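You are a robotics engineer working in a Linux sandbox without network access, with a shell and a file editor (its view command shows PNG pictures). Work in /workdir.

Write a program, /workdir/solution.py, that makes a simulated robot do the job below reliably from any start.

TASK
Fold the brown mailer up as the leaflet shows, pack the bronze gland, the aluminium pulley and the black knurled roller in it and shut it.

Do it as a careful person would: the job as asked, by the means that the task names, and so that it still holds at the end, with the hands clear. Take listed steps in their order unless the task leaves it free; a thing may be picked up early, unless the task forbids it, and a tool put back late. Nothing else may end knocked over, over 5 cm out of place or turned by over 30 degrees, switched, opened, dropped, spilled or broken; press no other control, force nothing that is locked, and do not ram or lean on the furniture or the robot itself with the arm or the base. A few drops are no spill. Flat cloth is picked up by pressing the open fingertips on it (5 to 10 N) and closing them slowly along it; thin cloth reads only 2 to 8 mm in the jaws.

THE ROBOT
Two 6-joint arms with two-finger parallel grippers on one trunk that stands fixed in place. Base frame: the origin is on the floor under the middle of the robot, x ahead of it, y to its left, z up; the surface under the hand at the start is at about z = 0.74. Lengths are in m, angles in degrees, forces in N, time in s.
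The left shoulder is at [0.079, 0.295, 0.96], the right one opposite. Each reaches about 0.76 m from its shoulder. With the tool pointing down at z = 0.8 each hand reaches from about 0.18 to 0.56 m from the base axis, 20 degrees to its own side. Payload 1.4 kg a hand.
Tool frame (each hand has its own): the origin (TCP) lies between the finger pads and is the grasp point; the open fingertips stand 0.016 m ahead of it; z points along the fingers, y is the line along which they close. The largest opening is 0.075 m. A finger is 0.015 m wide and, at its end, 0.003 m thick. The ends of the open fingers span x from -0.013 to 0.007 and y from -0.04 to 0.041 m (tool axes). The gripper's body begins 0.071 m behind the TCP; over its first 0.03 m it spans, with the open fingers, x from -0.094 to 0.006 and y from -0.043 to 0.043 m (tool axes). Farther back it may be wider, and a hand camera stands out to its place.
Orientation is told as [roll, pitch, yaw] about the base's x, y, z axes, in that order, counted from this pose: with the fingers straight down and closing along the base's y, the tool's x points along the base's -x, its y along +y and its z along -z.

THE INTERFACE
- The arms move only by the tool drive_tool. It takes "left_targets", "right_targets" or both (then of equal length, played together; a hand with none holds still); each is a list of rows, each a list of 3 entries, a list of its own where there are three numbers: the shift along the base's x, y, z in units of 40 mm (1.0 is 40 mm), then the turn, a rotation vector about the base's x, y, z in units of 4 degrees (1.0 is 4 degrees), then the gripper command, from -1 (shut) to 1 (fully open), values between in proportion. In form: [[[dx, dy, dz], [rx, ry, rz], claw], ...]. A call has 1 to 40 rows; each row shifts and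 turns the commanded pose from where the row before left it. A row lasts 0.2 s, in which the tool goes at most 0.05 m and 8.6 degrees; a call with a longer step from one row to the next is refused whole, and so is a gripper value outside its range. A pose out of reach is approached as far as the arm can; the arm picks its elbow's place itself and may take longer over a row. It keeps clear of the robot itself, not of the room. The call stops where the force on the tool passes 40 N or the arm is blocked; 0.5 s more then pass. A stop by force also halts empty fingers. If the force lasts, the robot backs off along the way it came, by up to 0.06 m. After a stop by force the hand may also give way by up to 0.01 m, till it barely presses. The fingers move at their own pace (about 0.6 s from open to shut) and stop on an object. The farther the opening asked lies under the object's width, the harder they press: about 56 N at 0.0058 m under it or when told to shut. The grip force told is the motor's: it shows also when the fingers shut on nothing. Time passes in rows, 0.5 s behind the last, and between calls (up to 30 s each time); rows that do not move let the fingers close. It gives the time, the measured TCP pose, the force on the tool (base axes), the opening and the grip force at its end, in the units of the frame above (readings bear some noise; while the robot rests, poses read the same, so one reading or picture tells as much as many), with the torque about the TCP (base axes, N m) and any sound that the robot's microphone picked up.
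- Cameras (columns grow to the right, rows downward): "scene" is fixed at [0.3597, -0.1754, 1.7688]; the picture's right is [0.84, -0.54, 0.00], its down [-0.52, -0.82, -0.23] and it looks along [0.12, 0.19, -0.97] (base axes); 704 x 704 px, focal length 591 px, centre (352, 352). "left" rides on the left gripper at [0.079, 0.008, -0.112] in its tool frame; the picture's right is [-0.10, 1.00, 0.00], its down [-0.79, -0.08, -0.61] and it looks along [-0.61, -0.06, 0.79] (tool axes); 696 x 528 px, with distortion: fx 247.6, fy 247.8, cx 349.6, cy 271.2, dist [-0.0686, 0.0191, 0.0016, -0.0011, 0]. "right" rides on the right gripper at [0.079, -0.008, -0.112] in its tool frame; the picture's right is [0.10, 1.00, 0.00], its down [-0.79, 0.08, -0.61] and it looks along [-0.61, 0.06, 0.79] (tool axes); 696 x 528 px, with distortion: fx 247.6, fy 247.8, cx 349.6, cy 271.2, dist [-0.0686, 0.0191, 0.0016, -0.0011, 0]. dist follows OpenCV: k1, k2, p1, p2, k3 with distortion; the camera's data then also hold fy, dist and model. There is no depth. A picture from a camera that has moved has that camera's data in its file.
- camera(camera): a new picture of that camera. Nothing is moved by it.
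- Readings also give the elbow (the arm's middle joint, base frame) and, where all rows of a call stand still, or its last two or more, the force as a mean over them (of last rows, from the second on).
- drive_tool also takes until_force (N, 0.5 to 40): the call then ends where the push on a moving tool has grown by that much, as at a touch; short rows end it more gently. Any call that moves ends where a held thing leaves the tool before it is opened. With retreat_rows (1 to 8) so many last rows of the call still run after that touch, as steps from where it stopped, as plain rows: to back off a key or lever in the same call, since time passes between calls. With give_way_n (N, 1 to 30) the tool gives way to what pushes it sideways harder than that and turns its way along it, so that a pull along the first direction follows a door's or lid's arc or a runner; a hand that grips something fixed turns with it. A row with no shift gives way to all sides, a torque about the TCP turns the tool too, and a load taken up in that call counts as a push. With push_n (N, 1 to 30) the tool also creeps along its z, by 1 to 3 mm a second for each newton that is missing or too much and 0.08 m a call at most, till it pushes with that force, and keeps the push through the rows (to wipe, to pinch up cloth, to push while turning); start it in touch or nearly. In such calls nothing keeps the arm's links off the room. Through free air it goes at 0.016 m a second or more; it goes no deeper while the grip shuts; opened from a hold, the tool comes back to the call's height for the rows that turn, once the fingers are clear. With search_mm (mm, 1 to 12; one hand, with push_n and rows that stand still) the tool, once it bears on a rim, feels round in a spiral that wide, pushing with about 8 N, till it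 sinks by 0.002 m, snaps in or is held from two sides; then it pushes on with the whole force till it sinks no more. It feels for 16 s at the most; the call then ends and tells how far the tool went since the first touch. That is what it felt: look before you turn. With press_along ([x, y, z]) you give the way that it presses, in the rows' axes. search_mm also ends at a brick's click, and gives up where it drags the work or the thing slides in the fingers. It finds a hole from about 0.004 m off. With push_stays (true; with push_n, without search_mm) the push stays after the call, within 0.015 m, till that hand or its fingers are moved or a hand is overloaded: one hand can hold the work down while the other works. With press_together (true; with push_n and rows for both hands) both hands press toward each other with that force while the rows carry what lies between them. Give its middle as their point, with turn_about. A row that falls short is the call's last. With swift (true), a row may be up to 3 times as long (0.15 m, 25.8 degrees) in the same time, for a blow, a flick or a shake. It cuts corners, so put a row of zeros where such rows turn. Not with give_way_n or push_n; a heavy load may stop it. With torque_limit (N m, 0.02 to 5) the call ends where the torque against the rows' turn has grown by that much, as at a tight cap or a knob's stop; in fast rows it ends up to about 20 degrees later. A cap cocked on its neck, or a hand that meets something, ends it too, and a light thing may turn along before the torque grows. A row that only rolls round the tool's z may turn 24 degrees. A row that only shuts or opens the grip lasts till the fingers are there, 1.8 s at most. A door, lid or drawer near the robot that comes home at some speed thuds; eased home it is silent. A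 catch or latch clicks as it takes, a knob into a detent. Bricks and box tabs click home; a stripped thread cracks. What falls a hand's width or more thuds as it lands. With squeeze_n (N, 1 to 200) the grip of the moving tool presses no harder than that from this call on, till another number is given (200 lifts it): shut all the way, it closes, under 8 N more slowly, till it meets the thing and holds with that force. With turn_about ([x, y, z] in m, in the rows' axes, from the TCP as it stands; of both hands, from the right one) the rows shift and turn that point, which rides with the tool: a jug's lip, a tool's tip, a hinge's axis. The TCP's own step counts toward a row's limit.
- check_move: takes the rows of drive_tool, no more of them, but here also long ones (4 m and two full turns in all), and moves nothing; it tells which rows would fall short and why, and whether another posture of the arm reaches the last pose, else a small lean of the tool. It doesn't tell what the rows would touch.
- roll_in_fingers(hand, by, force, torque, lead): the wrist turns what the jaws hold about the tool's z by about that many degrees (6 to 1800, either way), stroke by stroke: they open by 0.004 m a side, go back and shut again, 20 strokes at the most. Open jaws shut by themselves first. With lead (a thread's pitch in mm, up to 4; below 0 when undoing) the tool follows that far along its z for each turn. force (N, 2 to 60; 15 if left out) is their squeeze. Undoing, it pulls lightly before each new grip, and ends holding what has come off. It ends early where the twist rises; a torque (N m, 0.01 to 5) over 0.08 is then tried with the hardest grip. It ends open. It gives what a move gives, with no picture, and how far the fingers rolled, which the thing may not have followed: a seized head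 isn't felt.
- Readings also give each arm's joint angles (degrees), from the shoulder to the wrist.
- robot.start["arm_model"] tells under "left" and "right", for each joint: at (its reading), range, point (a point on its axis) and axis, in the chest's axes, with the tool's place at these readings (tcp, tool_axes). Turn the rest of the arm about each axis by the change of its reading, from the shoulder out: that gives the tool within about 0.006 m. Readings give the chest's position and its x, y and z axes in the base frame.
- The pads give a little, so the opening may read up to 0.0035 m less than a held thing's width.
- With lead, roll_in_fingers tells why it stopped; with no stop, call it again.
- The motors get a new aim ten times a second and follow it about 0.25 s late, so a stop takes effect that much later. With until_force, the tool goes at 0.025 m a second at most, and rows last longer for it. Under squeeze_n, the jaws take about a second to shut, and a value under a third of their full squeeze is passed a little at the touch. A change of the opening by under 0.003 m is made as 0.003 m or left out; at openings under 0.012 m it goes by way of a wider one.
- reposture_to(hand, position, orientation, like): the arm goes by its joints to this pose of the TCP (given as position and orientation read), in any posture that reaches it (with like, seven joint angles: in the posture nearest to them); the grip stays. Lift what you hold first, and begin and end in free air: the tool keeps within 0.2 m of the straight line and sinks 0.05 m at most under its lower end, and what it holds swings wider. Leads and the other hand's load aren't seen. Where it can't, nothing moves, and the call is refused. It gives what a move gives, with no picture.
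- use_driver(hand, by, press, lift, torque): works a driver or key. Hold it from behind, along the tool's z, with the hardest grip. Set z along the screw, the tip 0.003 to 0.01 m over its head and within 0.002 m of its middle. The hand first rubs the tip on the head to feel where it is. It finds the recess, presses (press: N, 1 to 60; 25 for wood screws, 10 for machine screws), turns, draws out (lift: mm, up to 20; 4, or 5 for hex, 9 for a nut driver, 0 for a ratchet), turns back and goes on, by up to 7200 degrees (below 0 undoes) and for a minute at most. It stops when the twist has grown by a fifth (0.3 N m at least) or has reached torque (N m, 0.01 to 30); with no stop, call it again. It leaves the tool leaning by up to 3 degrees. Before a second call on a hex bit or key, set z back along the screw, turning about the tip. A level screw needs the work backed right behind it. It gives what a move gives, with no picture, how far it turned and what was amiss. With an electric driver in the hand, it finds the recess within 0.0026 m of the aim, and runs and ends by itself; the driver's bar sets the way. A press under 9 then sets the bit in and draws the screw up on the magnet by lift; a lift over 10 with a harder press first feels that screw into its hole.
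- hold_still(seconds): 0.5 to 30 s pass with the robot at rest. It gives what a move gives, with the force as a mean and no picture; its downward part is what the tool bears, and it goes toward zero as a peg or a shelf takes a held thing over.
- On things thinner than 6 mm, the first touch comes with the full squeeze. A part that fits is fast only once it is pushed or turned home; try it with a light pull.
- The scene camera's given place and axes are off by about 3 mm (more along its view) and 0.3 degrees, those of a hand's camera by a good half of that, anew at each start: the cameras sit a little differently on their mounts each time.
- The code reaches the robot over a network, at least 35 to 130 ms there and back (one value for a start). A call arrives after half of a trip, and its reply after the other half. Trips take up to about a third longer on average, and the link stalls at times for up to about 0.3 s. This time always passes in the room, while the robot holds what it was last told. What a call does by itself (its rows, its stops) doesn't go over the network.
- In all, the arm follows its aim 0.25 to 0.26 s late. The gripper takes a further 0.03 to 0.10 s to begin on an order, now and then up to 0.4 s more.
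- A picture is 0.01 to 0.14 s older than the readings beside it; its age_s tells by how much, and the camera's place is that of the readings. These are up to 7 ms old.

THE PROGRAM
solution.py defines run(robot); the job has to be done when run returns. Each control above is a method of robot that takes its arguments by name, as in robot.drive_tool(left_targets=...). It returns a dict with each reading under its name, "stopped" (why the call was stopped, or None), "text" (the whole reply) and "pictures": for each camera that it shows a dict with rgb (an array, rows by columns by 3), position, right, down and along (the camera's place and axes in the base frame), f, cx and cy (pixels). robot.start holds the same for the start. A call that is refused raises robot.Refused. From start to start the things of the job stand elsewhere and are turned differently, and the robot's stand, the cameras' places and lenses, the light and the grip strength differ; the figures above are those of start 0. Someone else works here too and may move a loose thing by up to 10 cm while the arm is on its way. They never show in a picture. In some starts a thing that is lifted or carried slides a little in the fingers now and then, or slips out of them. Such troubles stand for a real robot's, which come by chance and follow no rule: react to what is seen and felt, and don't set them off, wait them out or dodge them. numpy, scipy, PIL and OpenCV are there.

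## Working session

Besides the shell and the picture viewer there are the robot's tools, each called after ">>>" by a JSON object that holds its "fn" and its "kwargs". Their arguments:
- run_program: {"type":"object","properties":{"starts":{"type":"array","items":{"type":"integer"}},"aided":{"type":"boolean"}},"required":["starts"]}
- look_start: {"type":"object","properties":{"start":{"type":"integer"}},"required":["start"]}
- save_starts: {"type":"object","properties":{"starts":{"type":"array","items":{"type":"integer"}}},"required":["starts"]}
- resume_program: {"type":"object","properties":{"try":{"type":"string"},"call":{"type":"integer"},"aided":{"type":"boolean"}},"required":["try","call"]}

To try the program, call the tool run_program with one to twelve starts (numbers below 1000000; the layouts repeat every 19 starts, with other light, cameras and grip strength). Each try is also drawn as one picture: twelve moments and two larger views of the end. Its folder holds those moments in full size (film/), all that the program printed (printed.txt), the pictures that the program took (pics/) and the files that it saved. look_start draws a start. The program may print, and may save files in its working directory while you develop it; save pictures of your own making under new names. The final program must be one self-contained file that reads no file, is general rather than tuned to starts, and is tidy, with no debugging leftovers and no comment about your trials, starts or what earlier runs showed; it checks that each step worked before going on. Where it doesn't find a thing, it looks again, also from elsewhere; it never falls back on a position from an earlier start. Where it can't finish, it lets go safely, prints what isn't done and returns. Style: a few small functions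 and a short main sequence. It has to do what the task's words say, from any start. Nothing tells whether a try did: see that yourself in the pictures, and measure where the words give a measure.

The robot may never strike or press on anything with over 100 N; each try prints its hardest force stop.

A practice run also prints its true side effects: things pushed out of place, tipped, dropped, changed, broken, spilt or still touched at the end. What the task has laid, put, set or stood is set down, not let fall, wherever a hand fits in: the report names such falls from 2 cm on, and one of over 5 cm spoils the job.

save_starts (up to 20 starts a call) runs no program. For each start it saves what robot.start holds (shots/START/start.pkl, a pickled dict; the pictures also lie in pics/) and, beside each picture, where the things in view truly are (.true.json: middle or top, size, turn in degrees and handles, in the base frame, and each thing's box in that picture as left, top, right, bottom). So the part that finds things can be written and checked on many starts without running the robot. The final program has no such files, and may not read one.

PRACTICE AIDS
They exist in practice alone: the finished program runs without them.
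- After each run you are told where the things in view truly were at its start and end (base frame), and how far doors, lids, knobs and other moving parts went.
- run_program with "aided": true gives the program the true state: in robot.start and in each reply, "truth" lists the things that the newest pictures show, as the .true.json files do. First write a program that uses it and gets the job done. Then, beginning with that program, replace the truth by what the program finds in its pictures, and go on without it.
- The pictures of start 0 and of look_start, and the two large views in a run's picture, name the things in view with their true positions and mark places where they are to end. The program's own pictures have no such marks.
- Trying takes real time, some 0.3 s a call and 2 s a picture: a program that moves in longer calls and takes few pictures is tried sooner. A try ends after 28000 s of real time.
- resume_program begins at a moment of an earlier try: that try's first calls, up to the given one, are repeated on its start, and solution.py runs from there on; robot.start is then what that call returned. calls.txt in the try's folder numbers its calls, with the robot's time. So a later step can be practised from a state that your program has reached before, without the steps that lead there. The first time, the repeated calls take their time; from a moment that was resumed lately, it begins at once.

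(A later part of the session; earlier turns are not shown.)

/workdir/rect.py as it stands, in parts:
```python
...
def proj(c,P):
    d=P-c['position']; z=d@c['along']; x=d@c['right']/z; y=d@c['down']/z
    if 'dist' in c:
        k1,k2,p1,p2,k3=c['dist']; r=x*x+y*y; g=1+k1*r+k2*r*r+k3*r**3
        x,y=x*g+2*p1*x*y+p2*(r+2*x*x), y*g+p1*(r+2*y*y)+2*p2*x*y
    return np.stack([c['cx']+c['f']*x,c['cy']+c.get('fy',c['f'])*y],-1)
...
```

>>> {"fn": "run_program", "kwargs": {"starts": [16], "aided": true}}

```text
start 16: the program ran to its end; ended at 14 s after 16 calls; force stops 0; side effects: none; picture: runs/002_start16/film.png
truly, at the start (base frame, m): brown mailer middle [0.313, 0.054, 0.741], turned -97.0 degrees; bronze gland middle [0.54, 0.201, 0.748], turned 119.0 degrees; brown mailer inside top [0.317, 0.054, 0.743], turned -97.0 degrees; aluminium pulley middle [0.314, 0.379, 0.748], turned 23.0 degrees; black knurled roller middle [0.449, -0.222, 0.748], turned 167.0 degrees; brown mailer left wall top middle [0.334, 0.221, 0.741], turned to 0.0 degrees (shut 90.0, open 0.0); brown mailer left outer wall middle [0.329, 0.184, 0.741], turned to -0.0 degrees (shut 90.0, open 0.0); brown mailer left inner wall middle [0.338, 0.256, 0.741], turned to 0.0 degrees (shut 90.0, open 0.0); brown mailer left back ear middle [0.413, 0.161, 0.741], turned to 0.0 degrees (shut 90.0, open 0.0); brown mailer left front ear middle [0.243, 0.183, 0.741], turned to -0.0 degrees (shut 90.0, open 0.0); brown mailer right outer wall middle [0.297, -0.076, 0.741], turned to -0.0 degrees (shut 90.0, open 0.0); brown mailer right front ear middle [0.213, -0.053, 0.741], turned to -0.0 degrees (shut 90.0, open 0.0); brown mailer right wall top middle [0.292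, -0.113, 0.741], turned to 0.0 degrees (shut 90.0, open 0.0); brown mailer front wall middle [0.227, 0.065, 0.741], turned to 0.0 degrees (shut 90.0, open 0.0); brown mailer right inner wall middle [0.288, -0.148, 0.741], turned to 0.0 degrees (shut 90.0, open 0.0); brown mailer right back ear middle [0.383, -0.075, 0.741], turned to 0.0 degrees (shut 90.0, open 0.0)
truly, at the end (base frame, m): brown mailer middle [0.313, 0.054, 0.741], turned -97.0 degrees; bronze gland middle [0.54, 0.201, 0.748], turned 119.0 degrees; brown mailer inside top [0.317, 0.054, 0.743], turned -97.0 degrees; aluminium pulley middle [0.314, 0.379, 0.748], turned 23.0 degrees; black knurled roller middle [0.449, -0.222, 0.748], turned 167.0 degrees; brown mailer right outer wall middle [0.297, -0.076, 0.741], turned to -0.0 degrees (shut 90.0, open 0.0); brown mailer right back ear middle [0.383, -0.075, 0.741], turned to 0.0 degrees (shut 90.0, open 0.0); brown mailer right wall top middle [0.292, -0.113, 0.741], turned to 0.0 degrees (shut 90.0, open 0.0); brown mailer left outer wall middle [0.329, 0.184, 0.741], turned to -0.0 degrees (shut 90.0, open 0.0); brown mailer back wall middle [0.4, 0.043, 0.741], turned to -0.0 degrees (shut 90.0, open 0.0); brown mailer right inner wall middle [0.288, -0.148, 0.741], turned to 0.0 degrees (shut 90.0, open 0.0); brown mailer left back ear middle [0.413, 0.161, 0.741], turned to 0.0 degrees (shut 90.0, open 0.0); brown mailer front wall middle [0.227, 0.065, 0.741], turned to 0.0 degrees (shut 90.0, open 0.0); brown mailer right front ear middle [0.213, -0.053, 0.741], turned to -0.0 degrees (shut 90.0, open 0.0); brown mailer left wall top middle [0.334, 0.221, 0.741], turned to 0.0 degrees (shut 90.0, open 0.0); brown mailer left front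 ear middle [0.243, 0.183, 0.741], turned to -0.0 degrees (shut 90.0, open 0.0)
truly, parts that move: brown mailer left wall top turns from 90 (shut) to 0 (open) degrees: 0 at the start, 0 to 0 on the way, 0 at the end; brown mailer left outer wall turns from 90 (shut) to 0 (open) degrees: -0 at the start, -0 to -0 on the way, -0 at the end; brown mailer left inner wall turns from 90 (shut) to 0 (open) degrees: 0 at the start, 0 to 0 on the way, 0 at the end; brown mailer left back ear turns from 90 (shut) to 0 (open) degrees: 0 at the start, 0 to 0 on the way, 0 at the end; brown mailer left front ear turns from 90 (shut) to 0 (open) degrees: -0 at the start, -0 to -0 on the way, -0 at the end; brown mailer right outer wall turns from 90 (shut) to 0 (open) degrees: -0 at the start, -0 to -0 on the way, -0 at the end; brown mailer right front ear turns from 90 (shut) to 0 (open) degrees: -0 at the start, -0 to -0 on the way, -0 at the end; brown mailer right wall top turns from 90 (shut) to 0 (open) degrees: 0 at the start, 0 to 0 on the way, 0 at the end
1, 89.5]
right_ft_force: [-0.1, 0.0, 1.2]
right_moment: [0.0, -0.02, -0.04]
right_opening: 0.0751
right_grip_force: 0.0
right_joint angles: [29.5, 10.7, 0.0, 127.7, 14.9, 52.2, -50.6]
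right_elbow: [0.1199, -0.266, 1.219]
left joints allow a turn about the tool's z of: [70.0, -170.0]
right joints allow a turn about the tool's z of: [180.0, -60.0]
chest position: [0.0, 0.0, 0.9601]
chest axes: [[1.0, 0.0, 0.0], [0.0, 1.0, 0.0], [0.0, 0.0, 1.0]] []
cam 0.814216136932373 taken
CMD {'left': (array([0.33, 0.1 , 0.86]), array([   0.,    0., -135.])), 'right': (array([ 0.33, -0.06,  0.86]), array([  0., -45.,  90.]))} real 1.220808506011963
time: 12.1
left_position: [0.3298, 0.1006, 0.8584]
left_orientation: [-0.3, -0.1, -134.7]
left_ft_force: [-0.5, 2.0, -0.4]
left_moment: [-0.02, 0.0, 0.04]
left_opening: 0.0751
left_grip_force: 0.0
left_joint angles: [44.0, 19.2, 0.0, 110.6, 50.6, 89.9, -90.7]
left_elbow: [0.1371, 0.2258, 1.2091]
right_position: [0.3307, -0.0606, 0.8615]
right_orientation: [0.0, -45.1, 89.5]
right_ft_force: [0.3, -0.7, 0.0]
right_moment: [0.01, 0.02, -0.06]
right_opening: 0.0751
right_grip_force: 0.1
right_joint angles: [29.5, 10.7, 0.0, 127.7, 14.9, 52.2, -50.6]
right_elbow: [0.1199, -0.266, 1.219]
left joints allow a turn about the tool's z of: [20.0, -220.0]
right joints allow a turn about the tool's z of: [180.0, -60.0]
chest position: [0.0, 0.0, 0.9601]
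chest axes: [[1.0, 0.0, 0.0], [0.0, 1.0, 0.0], [0.0, 0.0, 1.0]] []
cam 1.1043150424957275 taken
CMD {'left': (array([0.33, 0.1 , 0.86]), array([  0.,   0., -90.]))} real 1.2729671001434326
time: 14.0
left_position: [0.3289, 0.0987, 0.8598]
left_orientation: [0.1, -0.1, -90.5]
left_ft_force: [0.0, -0.7, -0.6]
left_moment: [-0.02, -0.01, -0.04]
left_opening: 0.0
left_grip_force: 44.9
left_joint angles: [42.4, 24.9, 0.0, 102.1, 52.9, 90.0, -48.1]
left_elbow: [0.157, 0.2119, 1.1991]
right_position: [0.3307, -0.0606, 0.8614]
right_orientation: [0.0, -45.1, 89.5]
right_ft_force: [0.0, 0.2, 0.2]
right_moment: [0.01, 0.01, 0.01]
right_opening: 0.0751
right_grip_force: 0.0
right_joint angles: [29.5, 10.7, 0.0, 127.7, 14.9, 52.2, -50.6]
right_elbow: [0.1199, -0.266, 1.219]
left joints allow a turn about the tool's z of: [70.0, -170.0]
chest position: [0.0, 0.0, 0.9601]
chest axes: [[1.0, 0.0, 0.0], [0.0, 1.0, 0.0], [0.0, 0.0, 1.0]] []
left hand would fall short: row 1 (row 1: joint 4 at its end (1 is at the shoulder); short by 0.215 m and 0.0 degrees; no clear posture reaches the last pose from here)
```

```bash
cd /workdir; ls -R runs/002_start16 | head -50; grep -v -E 'chest|elbow|moment' runs/002_start16/printed.txt | head -70; cat runs/002_start16/calls.txt | cut -c1-200; python3 -c "
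from PIL import Image; import glob
F=sorted(glob.glob('runs/002_start16/pics/*.png')); print(F)
F=[f for f in F if '000_' not in f][:6]
W=Image.new('RGB',(3*696,2*528))
for i,f in enumerate(F): W.paste(Image.open(f),((i%3)*696,(i//3)*528))
W.save('v/a.png')"
```

```text
runs/002_start16:
calls.txt
film
film.png
pics
printed.txt
solution.py

runs/002_start16/film:
00_0s.png
01_0s.png
02_6s.png
03_6s.png
04_6s.png
05_12s.png
06_12s.png
07_14s.png
08_14s.png
09_14s.png
10_14s.png
11_14s.png

runs/002_start16/pics:
000_left.json
000_left.png
000_right.json
000_right.png
000_scene.json
000_scene.png
006_right.json
006_right.png
008_right.json
008_right.png
010_right.json
010_right.png
013_right.json
013_right.png
015_right.json
015_right.png
016_left.json
016_left.png
017_scene.json
017_scene.png
CMD {'left': (array([0.33, 0.2 , 0.9 ]), array([0., 0., 0.])), 'right': (array([ 0.33, -0.2 ,  0.9 ]), array([0., 0., 0.]))} real 1.0370543003082275
time: 1.6
left_position: [0.3304, 0.2004, 0.902]
left_orientation: [-0.1, -0.3, 0.0]
left_ft_force: [0.0, 0.0, 0.9]
left_opening: 0.0751
left_grip_force: 0.1
left_joint angles: [17.6, 14.7, 0.0, 105.9, 59.1, 90.0, 17.5]
right_position: [0.3301, -0.1987, 0.9023]
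right_orientation: [0.2, -0.1, 0.0]
right_ft_force: [0.7, 0.4, 0.6]
right_opening: 0.0751
right_grip_force: 0.1
right_joint angles: [17.8, 14.9, 0.0, 105.6, 59.4, 89.8, 17.8]
left joints allow a turn about the tool's z of: [140.0, -100.0]
right joints allow a turn about the tool's z of: [100.0, -140.0]
CMD {'left': (array([0.33, 0.2 , 0.9 ]), array([0., 0., 0.])), 'right': (array([ 0.33, -0.2 ,  0.9 ]), array([0., 0., 0.]))} real 0.46743083000183105
time: 2.4
left_position: [0.3304, 0.2005, 0.9022]
left_orientation: [-0.1, -0.3, 0.0]
left_ft_force: [-0.3, 1.3, -0.2]
left_mean force: [-0.45, -0.12, 0.42]
left_opening: 0.0751
left_grip_force: 0.1
left_joint angles: [17.6, 14.7, 0.0, 105.9, 59.1, 90.0, 17.5]
right_position: [0.3295, -0.1993, 0.9009]
right_orientation: [0.1, 0.0, -0.1]
right_ft_force: [0.6, 0.6, 0.6]
right_mean force: [0.27, 0.67, 0.21]
right_opening: 0.0751
right_grip_force: 0.1
right_joint angles: [17.7, 14.9, 0.0, 105.9, 59.2, 89.9, 17.8]
left joints allow a turn about the tool's z of: [140.0, -100.0]
right joints allow a turn about the tool's z of: [100.0, -140.0]
CMD {'left': (array([0.33, 0.2 , 0.9 ]), array([0., 0., 0.])), 'right': (array([ 0.33, -0.2 ,  0.9 ]), array([0., 0., 0.]))} real 0.4965322017669678
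time: 3.2
left_position: [0.3303, 0.2005, 0.9021]
left_orientation: [-0.1, -0.3, 0.0]
left_ft_force: [0.5, 0.1, 0.1]
left_mean force: [-0.22, 0.41, 0.26]
left_opening: 0.0751
left_grip_force: 0.1
left_joint angles: [17.6, 14.7, 0.0, 105.9, 59.1, 90.0, 17.5]
right_position: [0.3295, -0.1994, 0.9009]
right_orientation: [0.1, 0.0, -0.1]
right_ft_force: [0.5, -0.3, -0.3]
right_mean force: [0.28, 0.58, 0.37]
right_opening: 0.0751
right_grip_force: 0.0
right_joint angles: [17.7, 14.9, 0.0, 105.9, 59.2, 89.9, 17.8]
left joints allow a turn about the tool's z of: [140.0, -100.0]
right joints allow a turn about the tool's z of: [100.0, -140.0]
CMD {'left': (array([0.33, 0.1 , 0.86]), array([0., 0., 0.])), 'right': (array([ 0.33, -0.06,  0.86]), array([  0., -45.,  90.]))} real 2.0535404682159424
time: 6.4
left_position: [0.3282, 0.101, 0.8611]
left_orientation: [-0.2, 0.2, 0.0]
left_ft_force: [-1.5, 1.5, 1.0]
left_opening: 0.0751
left_grip_force: 0.1
left_joint angles: [32.4, 26.4, 0.0, 99.6, 54.1, 89.7, 32.4]
right_position: [0.331, -0.0614, 0.8614]
right_orientation: [0.1, -45.0, 89.3]
right_ft_force: [-2.8, -0.5, 0.2]
right_opening: 0.0751
right_grip_force: 0.0
right_joint angles: [29.4, 10.7, 0.0, 127.6, 15.1, 52.2, -50.7]
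left joints allow a turn about the tool's z of: [160.0, -80.0]
right joints allow a turn about the tool's z of: [180.0, -60.0]
cam 1.1306157112121582 taken
CMD {'left': (array([0.33, 0.1 , 0.86]), array([  0.,   0., -45.])), 'right': (array([ 0.33, -0.06,  0.86]), array([  0., -45.,  90.]))} real 1.1530377864837646
1 1.6 s drive_tool
2 2.4 s drive_tool
3 3.2 s drive_tool
4 6.4 s drive_tool
5 6.5 s camera
6 8.3 s drive_tool
7 8.4 s camera
8 10.2 s drive_tool
9 10.3 s camera
10 12.1 s drive_tool
11 12.2 s camera
12 14.0 s drive_tool
13 14.1 s camera
14 14.2 s camera
15 14.3 s camera
16 14.4 s check_move
['runs/002_start16/pics/000_left.png', 'runs/002_start16/pics/000_right.png', 'runs/002_start16/pics/000_scene.png', 'runs/002_start16/pics/006_right.png', 'runs/002_start16/pics/008_right.png', 'runs/002_start16/pics/010_right.png', 'runs/002_start16/pics/013_right.png', 'runs/002_start16/pics/015_right.png', 'runs/002_start16/pics/016_left.png', 'runs/002_start16/pics/017_scene.png']
```

View /workdir/v/a.png

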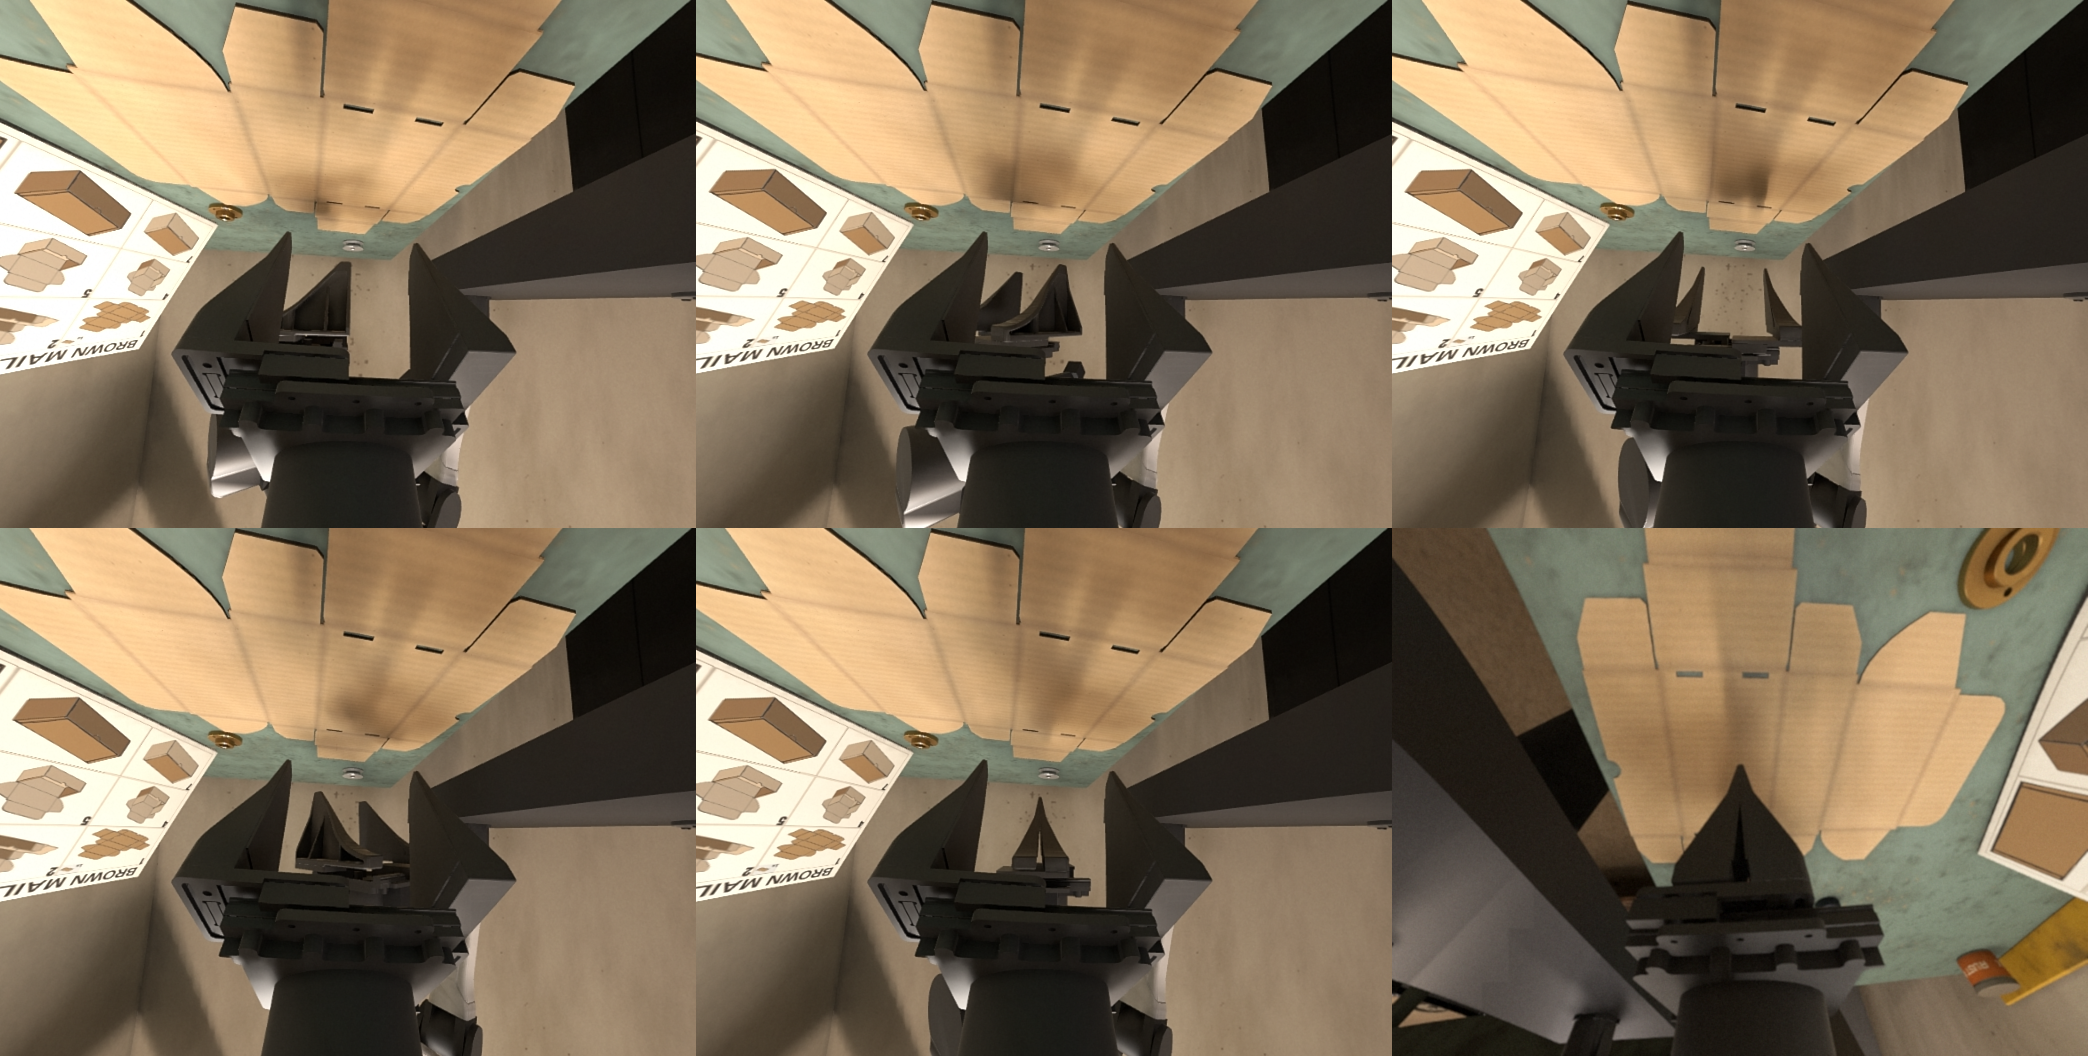

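```bash
cd /workdir; cat > /tmp/fing.py <<'E'
import json,numpy as np,cv2,sys
sys.path.insert(0,'/workdir')
from rect import proj
from scipy.spatial.transform import Rotation as Rot
R0=np.diag([-1.,1,-1])
def ori(rpy): return Rot.from_euler('xyz',rpy,degrees=True).as_matrix()@R0
def load(f):
    c={k:(np.array(v) if isinstance(v,list) else v) for k,v in json.load(open(f+'.json')).items()}; c['rgb']=cv2.imread(f+'.png'); return c
out=[]
for f,p,o,ax,off in [('006_right',[0.3282,0.101,0.8611],[0,0,0],0,-0.04),('010_right',[0.33,0.1,0.86],[0,0,-90],1,0),('015_right',[0.3289,0.0987,0.8598],[0,0,-90],1,0)]:
    c=load('runs/002_start16/pics/'+f)
    A,Z=np.meshgrid(np.arange(-0.11,0.06,1/4000) if ax==0 else np.arange(-0.075,0.075,1/4000),np.arange(-0.12,0.04,1/4000))
    L=np.stack([A,0*A+off,Z] if ax==0 else [0*A,A,Z],-1)
    uv=proj(c,L@ori(o).T+p).astype(np.float32)
    im=cv2.remap(c['rgb'],uv[...,0]-.5,uv[...,1]-.5,cv2.INTER_CUBIC)
    im=(255*(im/255.)**0.55).astype(np.uint8)
    for a in np.arange(-0.11,0.08,0.01):
        for z in np.arange(-0.12,0.04,0.01):
            cv2.circle(im,(int(round((a-A[0,0])*4000)),int(round((z+0.12)*4000))),4 if abs(a)+abs(z)<1e-6 else 1,(0,0,255),-1)
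    out.append(im)
cv2.imwrite('v/a.png',np.hstack(out))
E
python3 /tmp/fing.py
```

```text
(no output)
```

View /workdir/v/a.png

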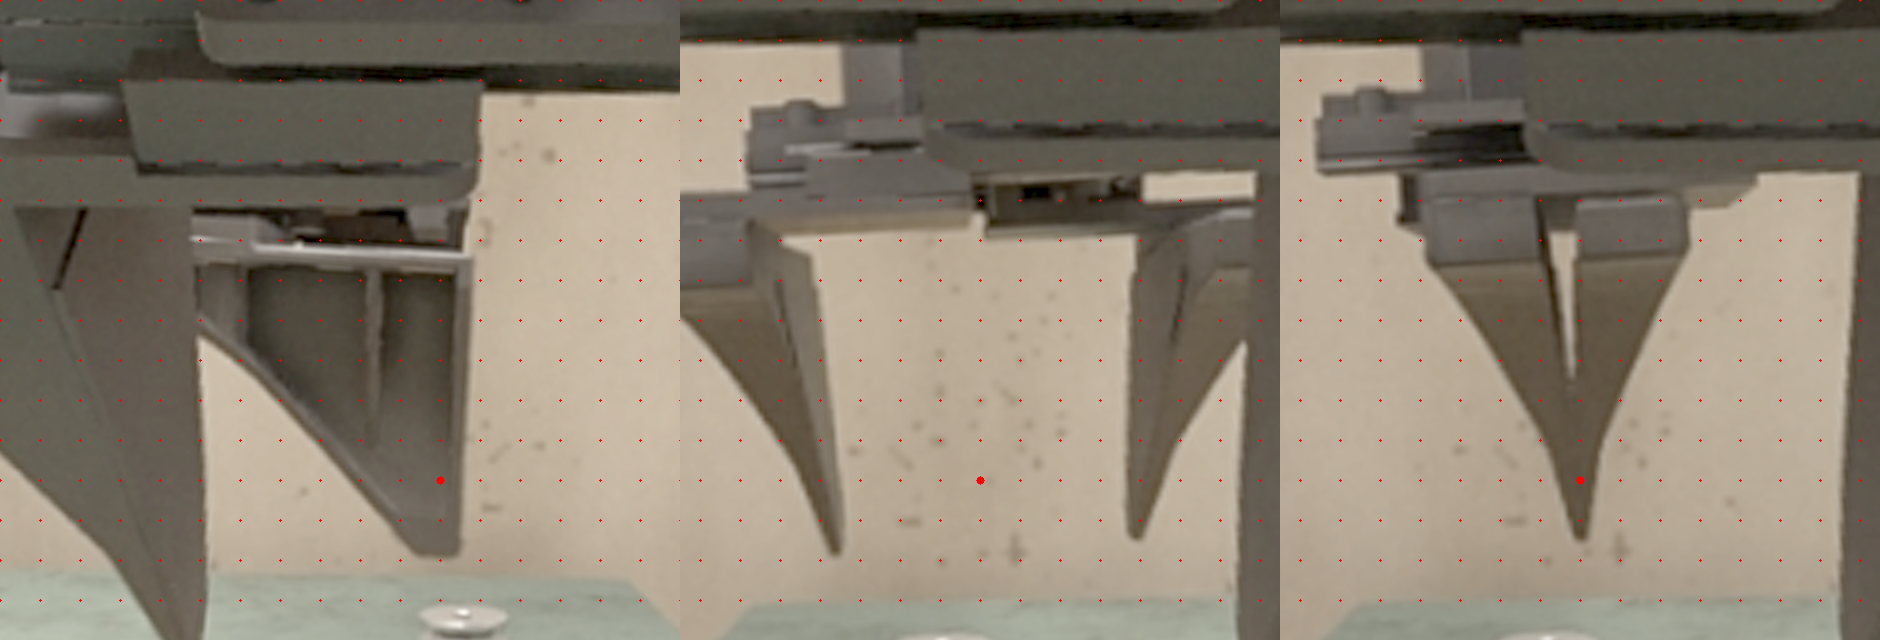

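View /workdir/runs/002_start16/film.png

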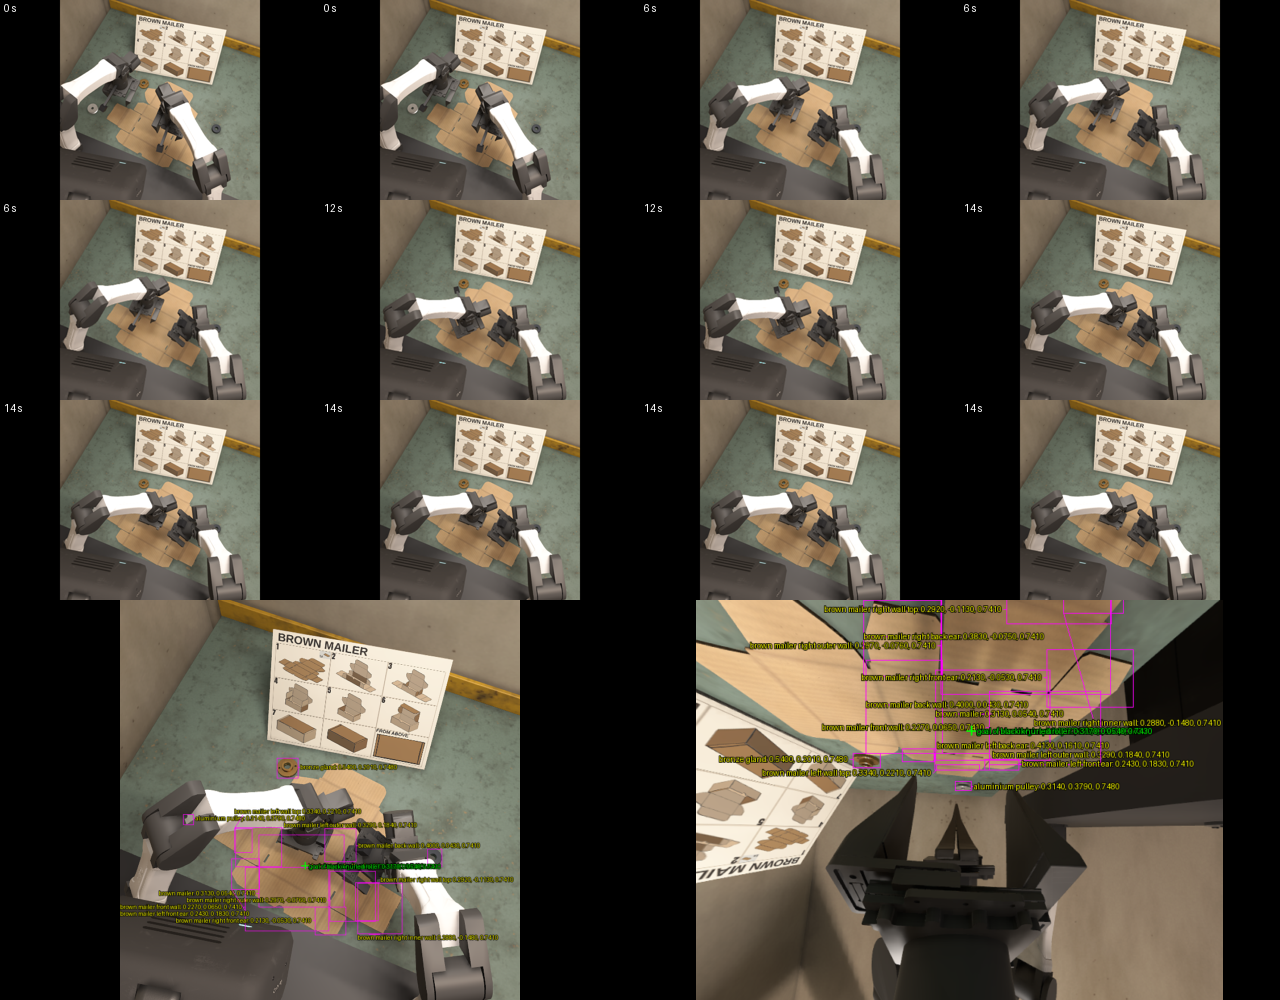

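```bash
cd /workdir
cat > dev0.py <<'E'
import numpy as np, time
from scipy.spatial.transform import Rotation as Rot
np.set_printoptions(precision=1,suppress=True,linewidth=200)
R0=np.diag([-1.,1,-1])
def ori(rpy): return Rot.from_euler('xyz',rpy,degrees=True).as_matrix()@R0
def rot(ax,deg): return Rot.from_euler(ax,deg,degrees=True).as_matrix()
TIP=0.016
class Dev:
    def __init__(s,robot):
        s.robot=robot; s.r=robot.start; s.T={}; s.take(s.r)
        s.cmd={}; s.grip={}
        for h in('left','right'): s.sync(h); s.grip[h]=1 if s.r[h+'_opening']>0.06 else -1
        if 'brown mailer' not in s.T: s.look(quiet=True)
        s.frame()
    def sync(s,h): s.cmd[h]=(np.array(s.r[h+'_position']),ori(s.r[h+'_orientation']))
    def take(s,r):
        t=r.get('truth') or []
        if isinstance(t,dict): t=t['things']
        for x in t: s.T[x['name']]=x
        return t
    def frame(s):
        m=s.T['brown mailer']; s.c=np.array([*m['centre'][:2],0.74]); s.B=rot('z',m['yaw'])
    def look(s,*cams,quiet=False):
        seen={}
        for c in cams or ['scene']:
            for x in s.take(s.robot.camera(camera=c)): seen[x['name']]=x
        m=s.T['brown mailer']
        if not quiet: print('  LOOK',m['centre'],m['yaw'],m['tilt'],{''.join(w[0] for w in n.split()[2:]) if n!='brown mailer lid' else 'lid':round(x['now']) for n,x in sorted(seen.items()) if 'now' in x})
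    def world(s,tip,R,off=(0,0,0)):
        "tip in box mm; R tool axes in box frame; off = point in tool frame (mm from the tips' middle)"
        Rw=s.B@R; return s.c+s.B@(np.array(tip)/1000.)-Rw@(np.array(off)/1000.+[0,0,TIP]),Rw
    def tip(s,h,off=(0,0,0)):
        return 1000*s.B.T@(np.array(s.r[h+'_position'])+ori(s.r[h+'_orientation'])@(np.array(off)/1000.+[0,0,TIP])-s.c)
    def go(s,left=None,right=None,step=0.04,off=(0,0,0),tag='',**kw):
        "left/right: list of (tip,R[,grip])"
        P={h:v for h,v in(('left',left),('right',right)) if v}
        rows={h:[] for h in P}
        for i in range(max(map(len,P.values()))):
            D={};n=1
            for h,v in P.items():
                w=v[min(i,len(v)-1)]; p,R=s.world(w[0],w[1],off)
                if len(w)>2: s.grip[h]=w[2]
                dp=p-s.cmd[h][0]; dr=Rot.from_matrix(R@s.cmd[h][1].T).as_rotvec(degrees=True)
                n=max(n,int(np.ceil(np.linalg.norm(dp)/step-1e-6)),int(np.ceil(np.linalg.norm(dr)/8))); D[h]=dp,dr; s.cmd[h]=p,R
            for h,(dp,dr) in D.items(): rows[h]+=[[list(dp/n/0.04),list(dr/n/4),s.grip[h]]]*n
        N=len(rows[h])
        for i in range(0,N,40):
            s.r=s.robot.drive_tool(**{h+'_targets':v[i:i+40] for h,v in rows.items()},**kw)
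            if s.r['stopped']:
                print('  STOP',s.r['stopped'])
                for h in P: s.sync(h)
                break
        ex=[l for l in s.r['text'].split('\n') if not l.startswith(('left_','right_','chest','time','left joints','right joints','truth'))]
        print(tag,'t=%.0f'%s.r['time'],*[f"{h[0]} {s.tip(h,off)} F{s.B.T@s.r[h+'_ft_force']} o{s.r[h+'_opening']*1000:.0f}" for h in P],*[e[:200] for e in ex])
        return s.r
def down(yaw=0,lean=0,toward=0):
    "tool down; yaw: direction (box deg) in which the body side (-x) points; fingers then lean by `lean` to point toward direction `toward`"
    return rot('z',toward)@rot('y',-lean)@rot('z',-toward)@rot('z',yaw)@R0
E
cat > mk.sh <<'E'
#!/bin/bash
cat "$@" > /workdir/solution.py
E
chmod +x mk.sh
cat > e.py <<'E'
def run(robot):
    d=Dev(robot)
    Rr=down(135); Rl=down(90)
    d.go(left=[([-260,0,120],Rl,-1),([-255,0,30],Rl)],right=[([40,0,120],Rr,-1),([40,0,30],Rr)])
    for z in [10,6,3,0,-3,-6,-10]:
        d.go(left=[([-255,0,z+2],Rl)],right=[([40,0,z],Rr)],step=0.005,tag='z%d'%z)
    d.go(left=[([-255,0,-1],Rl)])
    for x in [-245,-240,-236,-233,-230]:
        d.go(left=[([x,0,-1],Rl)],step=0.003,tag='x%d'%x)
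    d.look('scene','left')
    for a in [5,10,20,30,45,60]:
        r=132; d.go(left=[([-98-r*np.cos(np.radians(a)),0,r*np.sin(np.radians(a))],Rl)],step=0.005,tag='a%d'%a)
        d.look('scene','left')
    d.go(left=[([-250,0,140],Rl)])
    d.look('scene','left')
E
./mk.sh dev0.py e.py
```

```text
(no output)
```

>>> {"fn": "run_program", "kwargs": {"starts": [16], "aided": true}}

```text
start 16: the program ran to its end; ended at 27 s after 37 calls; force stops 0; side effects: parts mailer is still touched; picture: runs/003_start16/film.png
truly, at the start (base frame, m): brown mailer middle [0.313, 0.054, 0.741], turned -97.0 degrees; bronze gland middle [0.54, 0.201, 0.748], turned 119.0 degrees; brown mailer inside top [0.317, 0.054, 0.743], turned -97.0 degrees; aluminium pulley middle [0.314, 0.379, 0.748], turned 23.0 degrees; black knurled roller middle [0.449, -0.222, 0.748], turned 167.0 degrees; brown mailer left wall top middle [0.334, 0.221, 0.741], turned to 0.0 degrees (shut 90.0, open 0.0); brown mailer left outer wall middle [0.329, 0.184, 0.741], turned to -0.0 degrees (shut 90.0, open 0.0); brown mailer left inner wall middle [0.338, 0.256, 0.741], turned to 0.0 degrees (shut 90.0, open 0.0); brown mailer left back ear middle [0.413, 0.161, 0.741], turned to 0.0 degrees (shut 90.0, open 0.0); brown mailer left front ear middle [0.243, 0.183, 0.741], turned to -0.0 degrees (shut 90.0, open 0.0); brown mailer right outer wall middle [0.297, -0.076, 0.741], turned to -0.0 degrees (shut 90.0, open 0.0); brown mailer right front ear middle [0.213, -0.053, 0.741], turned to -0.0 degrees (shut 90.0, open 0.0); brown mailer right wall top middle [0.292, -0.113, 0.741], turned to 0.0 degrees (shut 90.0, open 0.0); brown mailer front wall middle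 [0.227, 0.065, 0.741], turned to 0.0 degrees (shut 90.0, open 0.0); brown mailer right inner wall middle [0.288, -0.148, 0.741], turned to 0.0 degrees (shut 90.0, open 0.0); brown mailer right back ear middle [0.383, -0.075, 0.741], turned to 0.0 degrees (shut 90.0, open 0.0)
truly, at the end (base frame, m): brown mailer middle [0.313, 0.054, 0.741], turned -97.0 degrees; bronze gland middle [0.54, 0.201, 0.748], turned 119.0 degrees; brown mailer inside top [0.317, 0.054, 0.743], turned -97.0 degrees; aluminium pulley middle [0.314, 0.379, 0.748], turned 23.0 degrees; black knurled roller middle [0.449, -0.222, 0.748], turned 167.0 degrees; brown mailer right outer wall middle [0.297, -0.076, 0.741], turned to 0.0 degrees (shut 90.0, open 0.0); brown mailer back wall middle [0.4, 0.043, 0.741], turned to -0.0 degrees (shut 90.0, open 0.0); brown mailer front wall middle [0.227, 0.065, 0.741], turned to 0.0 degrees (shut 90.0, open 0.0); brown mailer right back ear middle [0.383, -0.075, 0.741], turned to 0.0 degrees (shut 90.0, open 0.0); brown mailer right front ear middle [0.213, -0.053, 0.741], turned to 0.0 degrees (shut 90.0, open 0.0); brown mailer right wall top middle [0.292, -0.113, 0.741], turned to -0.0 degrees (shut 90.0, open 0.0); brown mailer left inner wall middle [0.338, 0.256, 0.742], turned to -0.0 degrees (shut 90.0, open 0.0); brown mailer right inner wall middle [0.288, -0.148, 0.741], turned to 0.0 degrees (shut 90.0, open 0.0); brown mailer left outer wall middle [0.329, 0.184, 0.742], turned to 0.0 degrees (shut 90.0, open 0.0); brown mailer left wall top middle [0.334, 0.221, 0.742], turned to 0.0 degrees (shut 90.0, open 0.0); brown mailer lid middle [0.484, 0.032, 0.741], turned to 0.0 degrees (shut 90.0, open 0.0)
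truly, parts that move: brown mailer left wall top turns from 90 (shut) to 0 (open) degrees: 0 at the start, 0 to 0 on the way, 0 at the end; brown mailer left outer wall turns from 90 (shut) to 0 (open) degrees: -0 at the start, -0 to -0 on the way, 0 at the end; brown mailer left inner wall turns from 90 (shut) to 0 (open) degrees: 0 at the start, 0 to 0 on the way, -0 at the end; brown mailer left back ear turns from 90 (shut) to 0 (open) degrees: 0 at the start, 0 to 0 on the way, 0 at the end; brown mailer left front ear turns from 90 (shut) to 0 (open) degrees: -0 at the start, -0 to -0 on the way, -0 at the end; brown mailer right outer wall turns from 90 (shut) to 0 (open) degrees: -0 at the start, -0 to -0 on the way, 0 at the end; brown mailer right front ear turns from 90 (shut) to 0 (open) degrees: -0 at the start, -0 to -0 on the way, 0 at the end; brown mailer right wall top turns from 90 (shut) to 0 (open) degrees: 0 at the start, 0 to 0 on the way, -0 at the end
3  0.2  0.8] o0 r [39.2  1.  13.3] F[-0.5  0.4  0.2] o0
z6 t=4 l [-256.6    1.1   10.1] F[-0.3  0.7 -0.1] o0 r [39.3  0.9  8.9] F[ 2.2 -0.7  0.5] o0
z3 t=5 l [-256.1    1.4    7. ] F[ 0.   0.  -0.2] o0 r [38.8  1.3  5.8] F[ 0.5 -0.1  0.4] o0
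z0 t=6 l [-256.8    1.2    4. ] F[-0.6  2.5 -0.4] o0 r [38.9  1.3  3.7] F[ 0.7 -1.   0.6] o0
z-3 t=7 l [-257.1    1.4    0.6] F[-0.2  1.2  0.1] o0 r [38.8  1.3  3.5] F[0.3 0.5 3.8] o0
z-6 t=8 l [-257.4    1.7   -1.6] F[-1.  -0.3  3.3] o0 r [39.   1.5  3.4] F[-0.4  1.2  3.7] o0
z-10 t=8 l [-256.4    1.9   -1.9] F[-0.1  0.5  4.8] o0 r [38.9  1.8  3.3] F[ 2.6 -0.1  5.5] o0
 t=9 l [-256.7    1.5   -1.1] F[ 1.2 -0.4  2.1] o0
x-245 t=11 l [-248.4    2.    -1.2] F[-0.4  1.6  1. ] o0
x-240 t=12 l [-244.2    1.5   -1.3] F[-0.6  0.5  0.6] o0
x-236 t=13 l [-240.7    1.7   -1.3] F[-1.3  0.4  1.7] o0
x-233 t=13 l [-238.3    1.8   -1.3] F[-0.8  0.3  1.2] o0
x-230 t=14 l [-235.4    1.8   -1.3] F[-1.2  1.1  1.1] o0
  LOOK [0.313, 0.054, 0.741] -97.0 0 {'bw': 0, 'fw': 0, 'lbe': 0, 'lfe': 0, 'liw': 0, 'low': 0, 'lwt': 0, 'rbe': 0, 'rfe': 0, 'row': 0, 'rwt': 0}
a5 t=16 l [-232.3   -1.9    8.6] F[ 0.4  1.  -0.4] o0
  LOOK [0.313, 0.054, 0.741] -97.0 0 {'bw': 0, 'fw': 0, 'lbe': 0, 'lfe': 0, 'liw': 0, 'low': 0, 'lwt': 0, 'rbe': 0, 'rfe': 0, 'row': 0, 'rwt': 0}
a10 t=17 l [-230.7   -2.    20. ] F[ 0.4 -0.5 -1.3] o0
  LOOK [0.313, 0.054, 0.741] -97.0 0 {'bw': 0, 'fw': 0, 'lbe': 0, 'lfe': 0, 'liw': 0, 'low': 0, 'lwt': 0, 'rbe': 0, 'rfe': 0, 'row': 0, 'rwt': 0}
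a20 t=19 l [-224.9   -2.    42.5] F[-0.1  1.4 -0.9] o0
  LOOK [0.313, 0.054, 0.741] -97.0 0 {'bw': 0, 'fw': 0, 'lbe': 0, 'lfe': 0, 'liw': 0, 'low': 0, 'lwt': 0, 'rbe': 0, 'rfe': 0, 'row': 0, 'rwt': 0}
a30 t=20 l [-214.2   -1.7   63.7] F[-0.2 -0.9 -0.4] o0
  LOOK [0.313, 0.054, 0.741] -97.0 0 {'bw': 0, 'fw': 0, 'lbe': 0, 'lfe': 0, 'liw': 0, 'low': 0, 'lwt': 0, 'rbe': 0, 'rfe': 0, 'row': 0, 'rwt': 0}
a45 t=23 l [-193.2   -1.7   90.7] F[-0.1 -1.5 -0.6] o0
  LOOK [0.313, 0.054, 0.741] -97.0 0 {'bw': 0, 'fw': 0, 'lbe': 0, 'lfe': 0, 'liw': 0, 'low': 0, 'lwt': 0, 'rbe': 0, 'rfe': 0, 'row': 0, 'rwt': 0}
a60 t=25 l [-165.3   -0.6  111.3] F[-0.7  0.3 -0.7] o0
  LOOK [0.313, 0.054, 0.741] -97.0 0 {'bw': 0, 'fw': 0, 'lbe': 0, 'lfe': 0, 'liw': 0, 'low': 0, 'lwt': 0, 'rbe': 0, 'rfe': 0, 'row': 0, 'rwt': 0}
 t=26 l [-250.8   -1.5  137.2] F[ 0.5 -1.8 -1.7] o0
  LOOK [0.313, 0.054, 0.741] -97.0 0 {'bw': 0, 'fw': 0, 'liw': 0, 'low': 0, 'lwt': 0, 'lid': 0, 'rbe': 0, 'rfe': 0, 'riw': 0, 'row': 0, 'rwt': 0}
```

```bash
cd /workdir; cat > e.py <<'E'
def run(robot):
    d=Dev(robot)
    Rr=down(135); Rl=down(90)
    d.go(left=[([-260,0,120],Rl,-1),([-255,0,30],Rl)],right=[([40,0,120],Rr,-1),([40,0,30],Rr)])
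    d.go(left=[([-255,0,-3],Rl)],right=[([40,0,-22],Rr)],step=0.005)
    for x in [-230,-225,-220,-215]:
        d.go(left=[([x,0,-3],Rl)],step=0.003,tag='x%d'%x)
    d.look('scene','left')
    for a in [5,10,20,30,45,60]:
        r=118; d.go(left=[([-98-r*np.cos(np.radians(a)),0,r*np.sin(np.radians(a))],Rl)],step=0.005,tag='a%d'%a)
        d.look('left')
    d.go(left=[([-250,0,140],Rl)])
    d.look('scene','left')
E
./mk.sh dev0.py e.py
```

```text
(no output)
```

>>> {"fn": "run_program", "kwargs": {"starts": [16], "aided": true}}

```text
start 16: the program ran to its end; ended at 22 s after 23 calls; force stops 0; side effects: parts mailer is still touched; picture: runs/004_start16/film.png
truly, at the start (base frame, m): brown mailer middle [0.313, 0.054, 0.741], turned -97.0 degrees; bronze gland middle [0.54, 0.201, 0.748], turned 119.0 degrees; brown mailer inside top [0.317, 0.054, 0.743], turned -97.0 degrees; aluminium pulley middle [0.314, 0.379, 0.748], turned 23.0 degrees; black knurled roller middle [0.449, -0.222, 0.748], turned 167.0 degrees; brown mailer left wall top middle [0.334, 0.221, 0.741], turned to 0.0 degrees (shut 90.0, open 0.0); brown mailer left outer wall middle [0.329, 0.184, 0.741], turned to -0.0 degrees (shut 90.0, open 0.0); brown mailer left inner wall middle [0.338, 0.256, 0.741], turned to 0.0 degrees (shut 90.0, open 0.0); brown mailer left back ear middle [0.413, 0.161, 0.741], turned to 0.0 degrees (shut 90.0, open 0.0); brown mailer left front ear middle [0.243, 0.183, 0.741], turned to -0.0 degrees (shut 90.0, open 0.0); brown mailer right outer wall middle [0.297, -0.076, 0.741], turned to -0.0 degrees (shut 90.0, open 0.0); brown mailer right front ear middle [0.213, -0.053, 0.741], turned to -0.0 degrees (shut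 90.0, open 0.0); brown mailer right wall top middle [0.292, -0.113, 0.741], turned to 0.0 degrees (shut 90.0, open 0.0); brown mailer front wall middle [0.227, 0.065, 0.741], turned to 0.0 degrees (shut 90.0, open 0.0); brown mailer right inner wall middle [0.288, -0.148, 0.741], turned to 0.0 degrees (shut 90.0, open 0.0); brown mailer right back ear middle [0.383, -0.075, 0.741], turned to 0.0 degrees (shut 90.0, open 0.0)
truly, at the end (base frame, m): brown mailer middle [0.313, 0.054, 0.741], turned -97.0 degrees; bronze gland middle [0.54, 0.201, 0.748], turned 119.0 degrees; brown mailer inside top [0.317, 0.054, 0.743], turned -97.0 degrees; aluminium pulley middle [0.314, 0.379, 0.748], turned 23.0 degrees; black knurled roller middle [0.449, -0.222, 0.748], turned 167.0 degrees; brown mailer right outer wall middle [0.297, -0.076, 0.742], turned to 0.0 degrees (shut 90.0, open 0.0); brown mailer back wall middle [0.4, 0.043, 0.741], turned to -0.0 degrees (shut 90.0, open 0.0); brown mailer front wall middle [0.227, 0.065, 0.742], turned to 0.0 degrees (shut 90.0, open 0.0); brown mailer right back ear middle [0.383, -0.075, 0.741], turned to 0.0 degrees (shut 90.0, open 0.0); brown mailer right front ear middle [0.213, -0.053, 0.742], turned to 0.0 degrees (shut 90.0, open 0.0); brown mailer right wall top middle [0.292, -0.113, 0.742], turned to -0.0 degrees (shut 90.0, open 0.0); brown mailer left inner wall middle [0.338, 0.256, 0.742], turned to 0.2 degrees (shut 90.0, open 0.0); brown mailer right inner wall middle [0.288, -0.148, 0.742], turned to -0.0 degrees (shut 90.0, open 0.0); brown mailer left wall top middle [0.334, 0.221, 0.742], turned to -0.0 degrees (shut 90.0, open 0.0); brown mailer left outer wall middle [0.329, 0.184, 0.742], turned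 to 0.2 degrees (shut 90.0, open 0.0); brown mailer lid middle [0.484, 0.032, 0.741], turned to -0.0 degrees (shut 90.0, open 0.0)
truly, parts that move: brown mailer left wall top turns from 90 (shut) to 0 (open) degrees: 0 at the start, 0 to 5.4 on the way, -0 at the end; brown mailer left outer wall turns from 90 (shut) to 0 (open) degrees: -0 at the start, -0 to 3 on the way, 0.2 at the end; brown mailer left inner wall turns from 90 (shut) to 0 (open) degrees: 0 at the start, 0 to 5.2 on the way, 0.2 at the end; brown mailer left back ear turns from 90 (shut) to 0 (open) degrees: 0 at the start, 0 to 0 on the way, 0 at the end; brown mailer left front ear turns from 90 (shut) to 0 (open) degrees: -0 at the start, -0 to -0 on the way, 0 at the end; brown mailer right outer wall turns from 90 (shut) to 0 (open) degrees: -0 at the start, -0 to -0 on the way, 0 at the end; brown mailer right front ear turns from 90 (shut) to 0 (open) degrees: -0 at the start, -0 to -0 on the way, 0 at the end; brown mailer right wall top turns from 90 (shut) to 0 (open) degrees: 0 at the start, 0 to 0 on the way, -0 at the end
 t=2 l [-256.3    1.3   33.6] F[-0.3  0.4  0.6] o0 r [38.6  1.3 34. ] F[ 1.  -0.6  0.8] o0
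 t=5 l [-256.8    1.6   -0.8] F[ 0.8 -0.6  1. ] o0 r [38.8  1.2  3. ] F[ 1.8 -1.1 10.1] o0
x-230 t=8 l [-235.9    2.    -1.5] F[-1.2 -0.   2.4] o0
x-225 t=8 l [-233.8    2.3   -1.4] F[-1.3  1.8  1.3] o0
x-220 t=10 l [-233.4    2.1   -1.4] F[-3.6 -0.1  0.9] o0
x-215 t=10 l [-233.1    1.8   -1.4] F[-4.5  0.5  0.7] o0
  LOOK [0.313, 0.054, 0.741] -97.0 0 {'bw': 0, 'fw': 0, 'lbe': 0, 'lfe': 0, 'liw': 0, 'low': 0, 'lwt': 0, 'rbe': 0, 'rfe': 0, 'row': 0, 'rwt': 0}
a5 t=12 l [-232.3    1.     7.5] F[-4.5 -0.1 -0.5] o0
  LOOK [0.313, 0.054, 0.741] -97.0 0 {'bw': 0, 'fw': 0, 'lbe': 0, 'lfe': 0, 'liw': 2, 'low': 2, 'lwt': 2, 'rbe': 0, 'rfe': 0, 'row': 0, 'rwt': 0}
a10 t=13 l [-230.8    1.2   18.4] F[-2.6 -0.7 -1.3] o0
  LOOK [0.313, 0.054, 0.741] -97.0 0 {'bw': 0, 'fw': 0, 'lbe': 0, 'lfe': 0, 'liw': 5, 'low': 3, 'lwt': 5, 'rbe': 0, 'rfe': 0, 'row': 0, 'rwt': 0}
a20 t=15 l [-211.3   -2.    37.7] F[ 1.1 -0.4  0. ] o0
  LOOK [0.313, 0.054, 0.741] -97.0 0 {'bw': 0, 'fw': 0, 'lbe': 0, 'lfe': 0, 'liw': 0, 'low': 0, 'lwt': 0, 'rbe': 0, 'rfe': 0, 'row': 0, 'rwt': 0}
a30 t=17 l [-202.9   -1.5   55.8] F[ 0.8  0.3 -0.4] o0
  LOOK [0.313, 0.054, 0.741] -97.0 0 {'bw': 0, 'fw': 0, 'lbe': 0, 'lfe': 0, 'liw': 0, 'low': 0, 'lwt': 0, 'rbe': 0, 'rfe': 0, 'row': 0, 'rwt': 0}
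a45 t=19 l [-183.7   -1.2   80.8] F[ 0.5 -0.3 -0.5] o0
  LOOK [0.313, 0.054, 0.741] -97.0 0 {'bw': 0, 'fw': 0, 'lbe': 0, 'lfe': 0, 'liw': 0, 'low': 0, 'lwt': 0, 'rbe': 0, 'rfe': 0, 'row': 0, 'rwt': 0}
a60 t=21 l [-158.2    0.    99.5] F[-0.2  1.3 -0.5] o0
  LOOK [0.313, 0.054, 0.741] -97.0 0 {'bw': 0, 'fw': 0, 'lbe': 0, 'lfe': 0, 'liw': 0, 'low': 0, 'lwt': 0, 'rbe': 0, 'rfe': 0, 'row': 0, 'rwt': 0}
 t=22 l [-249.9   -0.3  137.1] F[-0.2 -0.3 -0.1] o0
  LOOK [0.313, 0.054, 0.741] -97.0 0 {'bw': 0, 'fw': 0, 'liw': 0, 'low': 0, 'lwt': 0, 'lid': 0, 'rbe': 0, 'rfe': 0, 'riw': 0, 'row': 0, 'rwt': 0}
```

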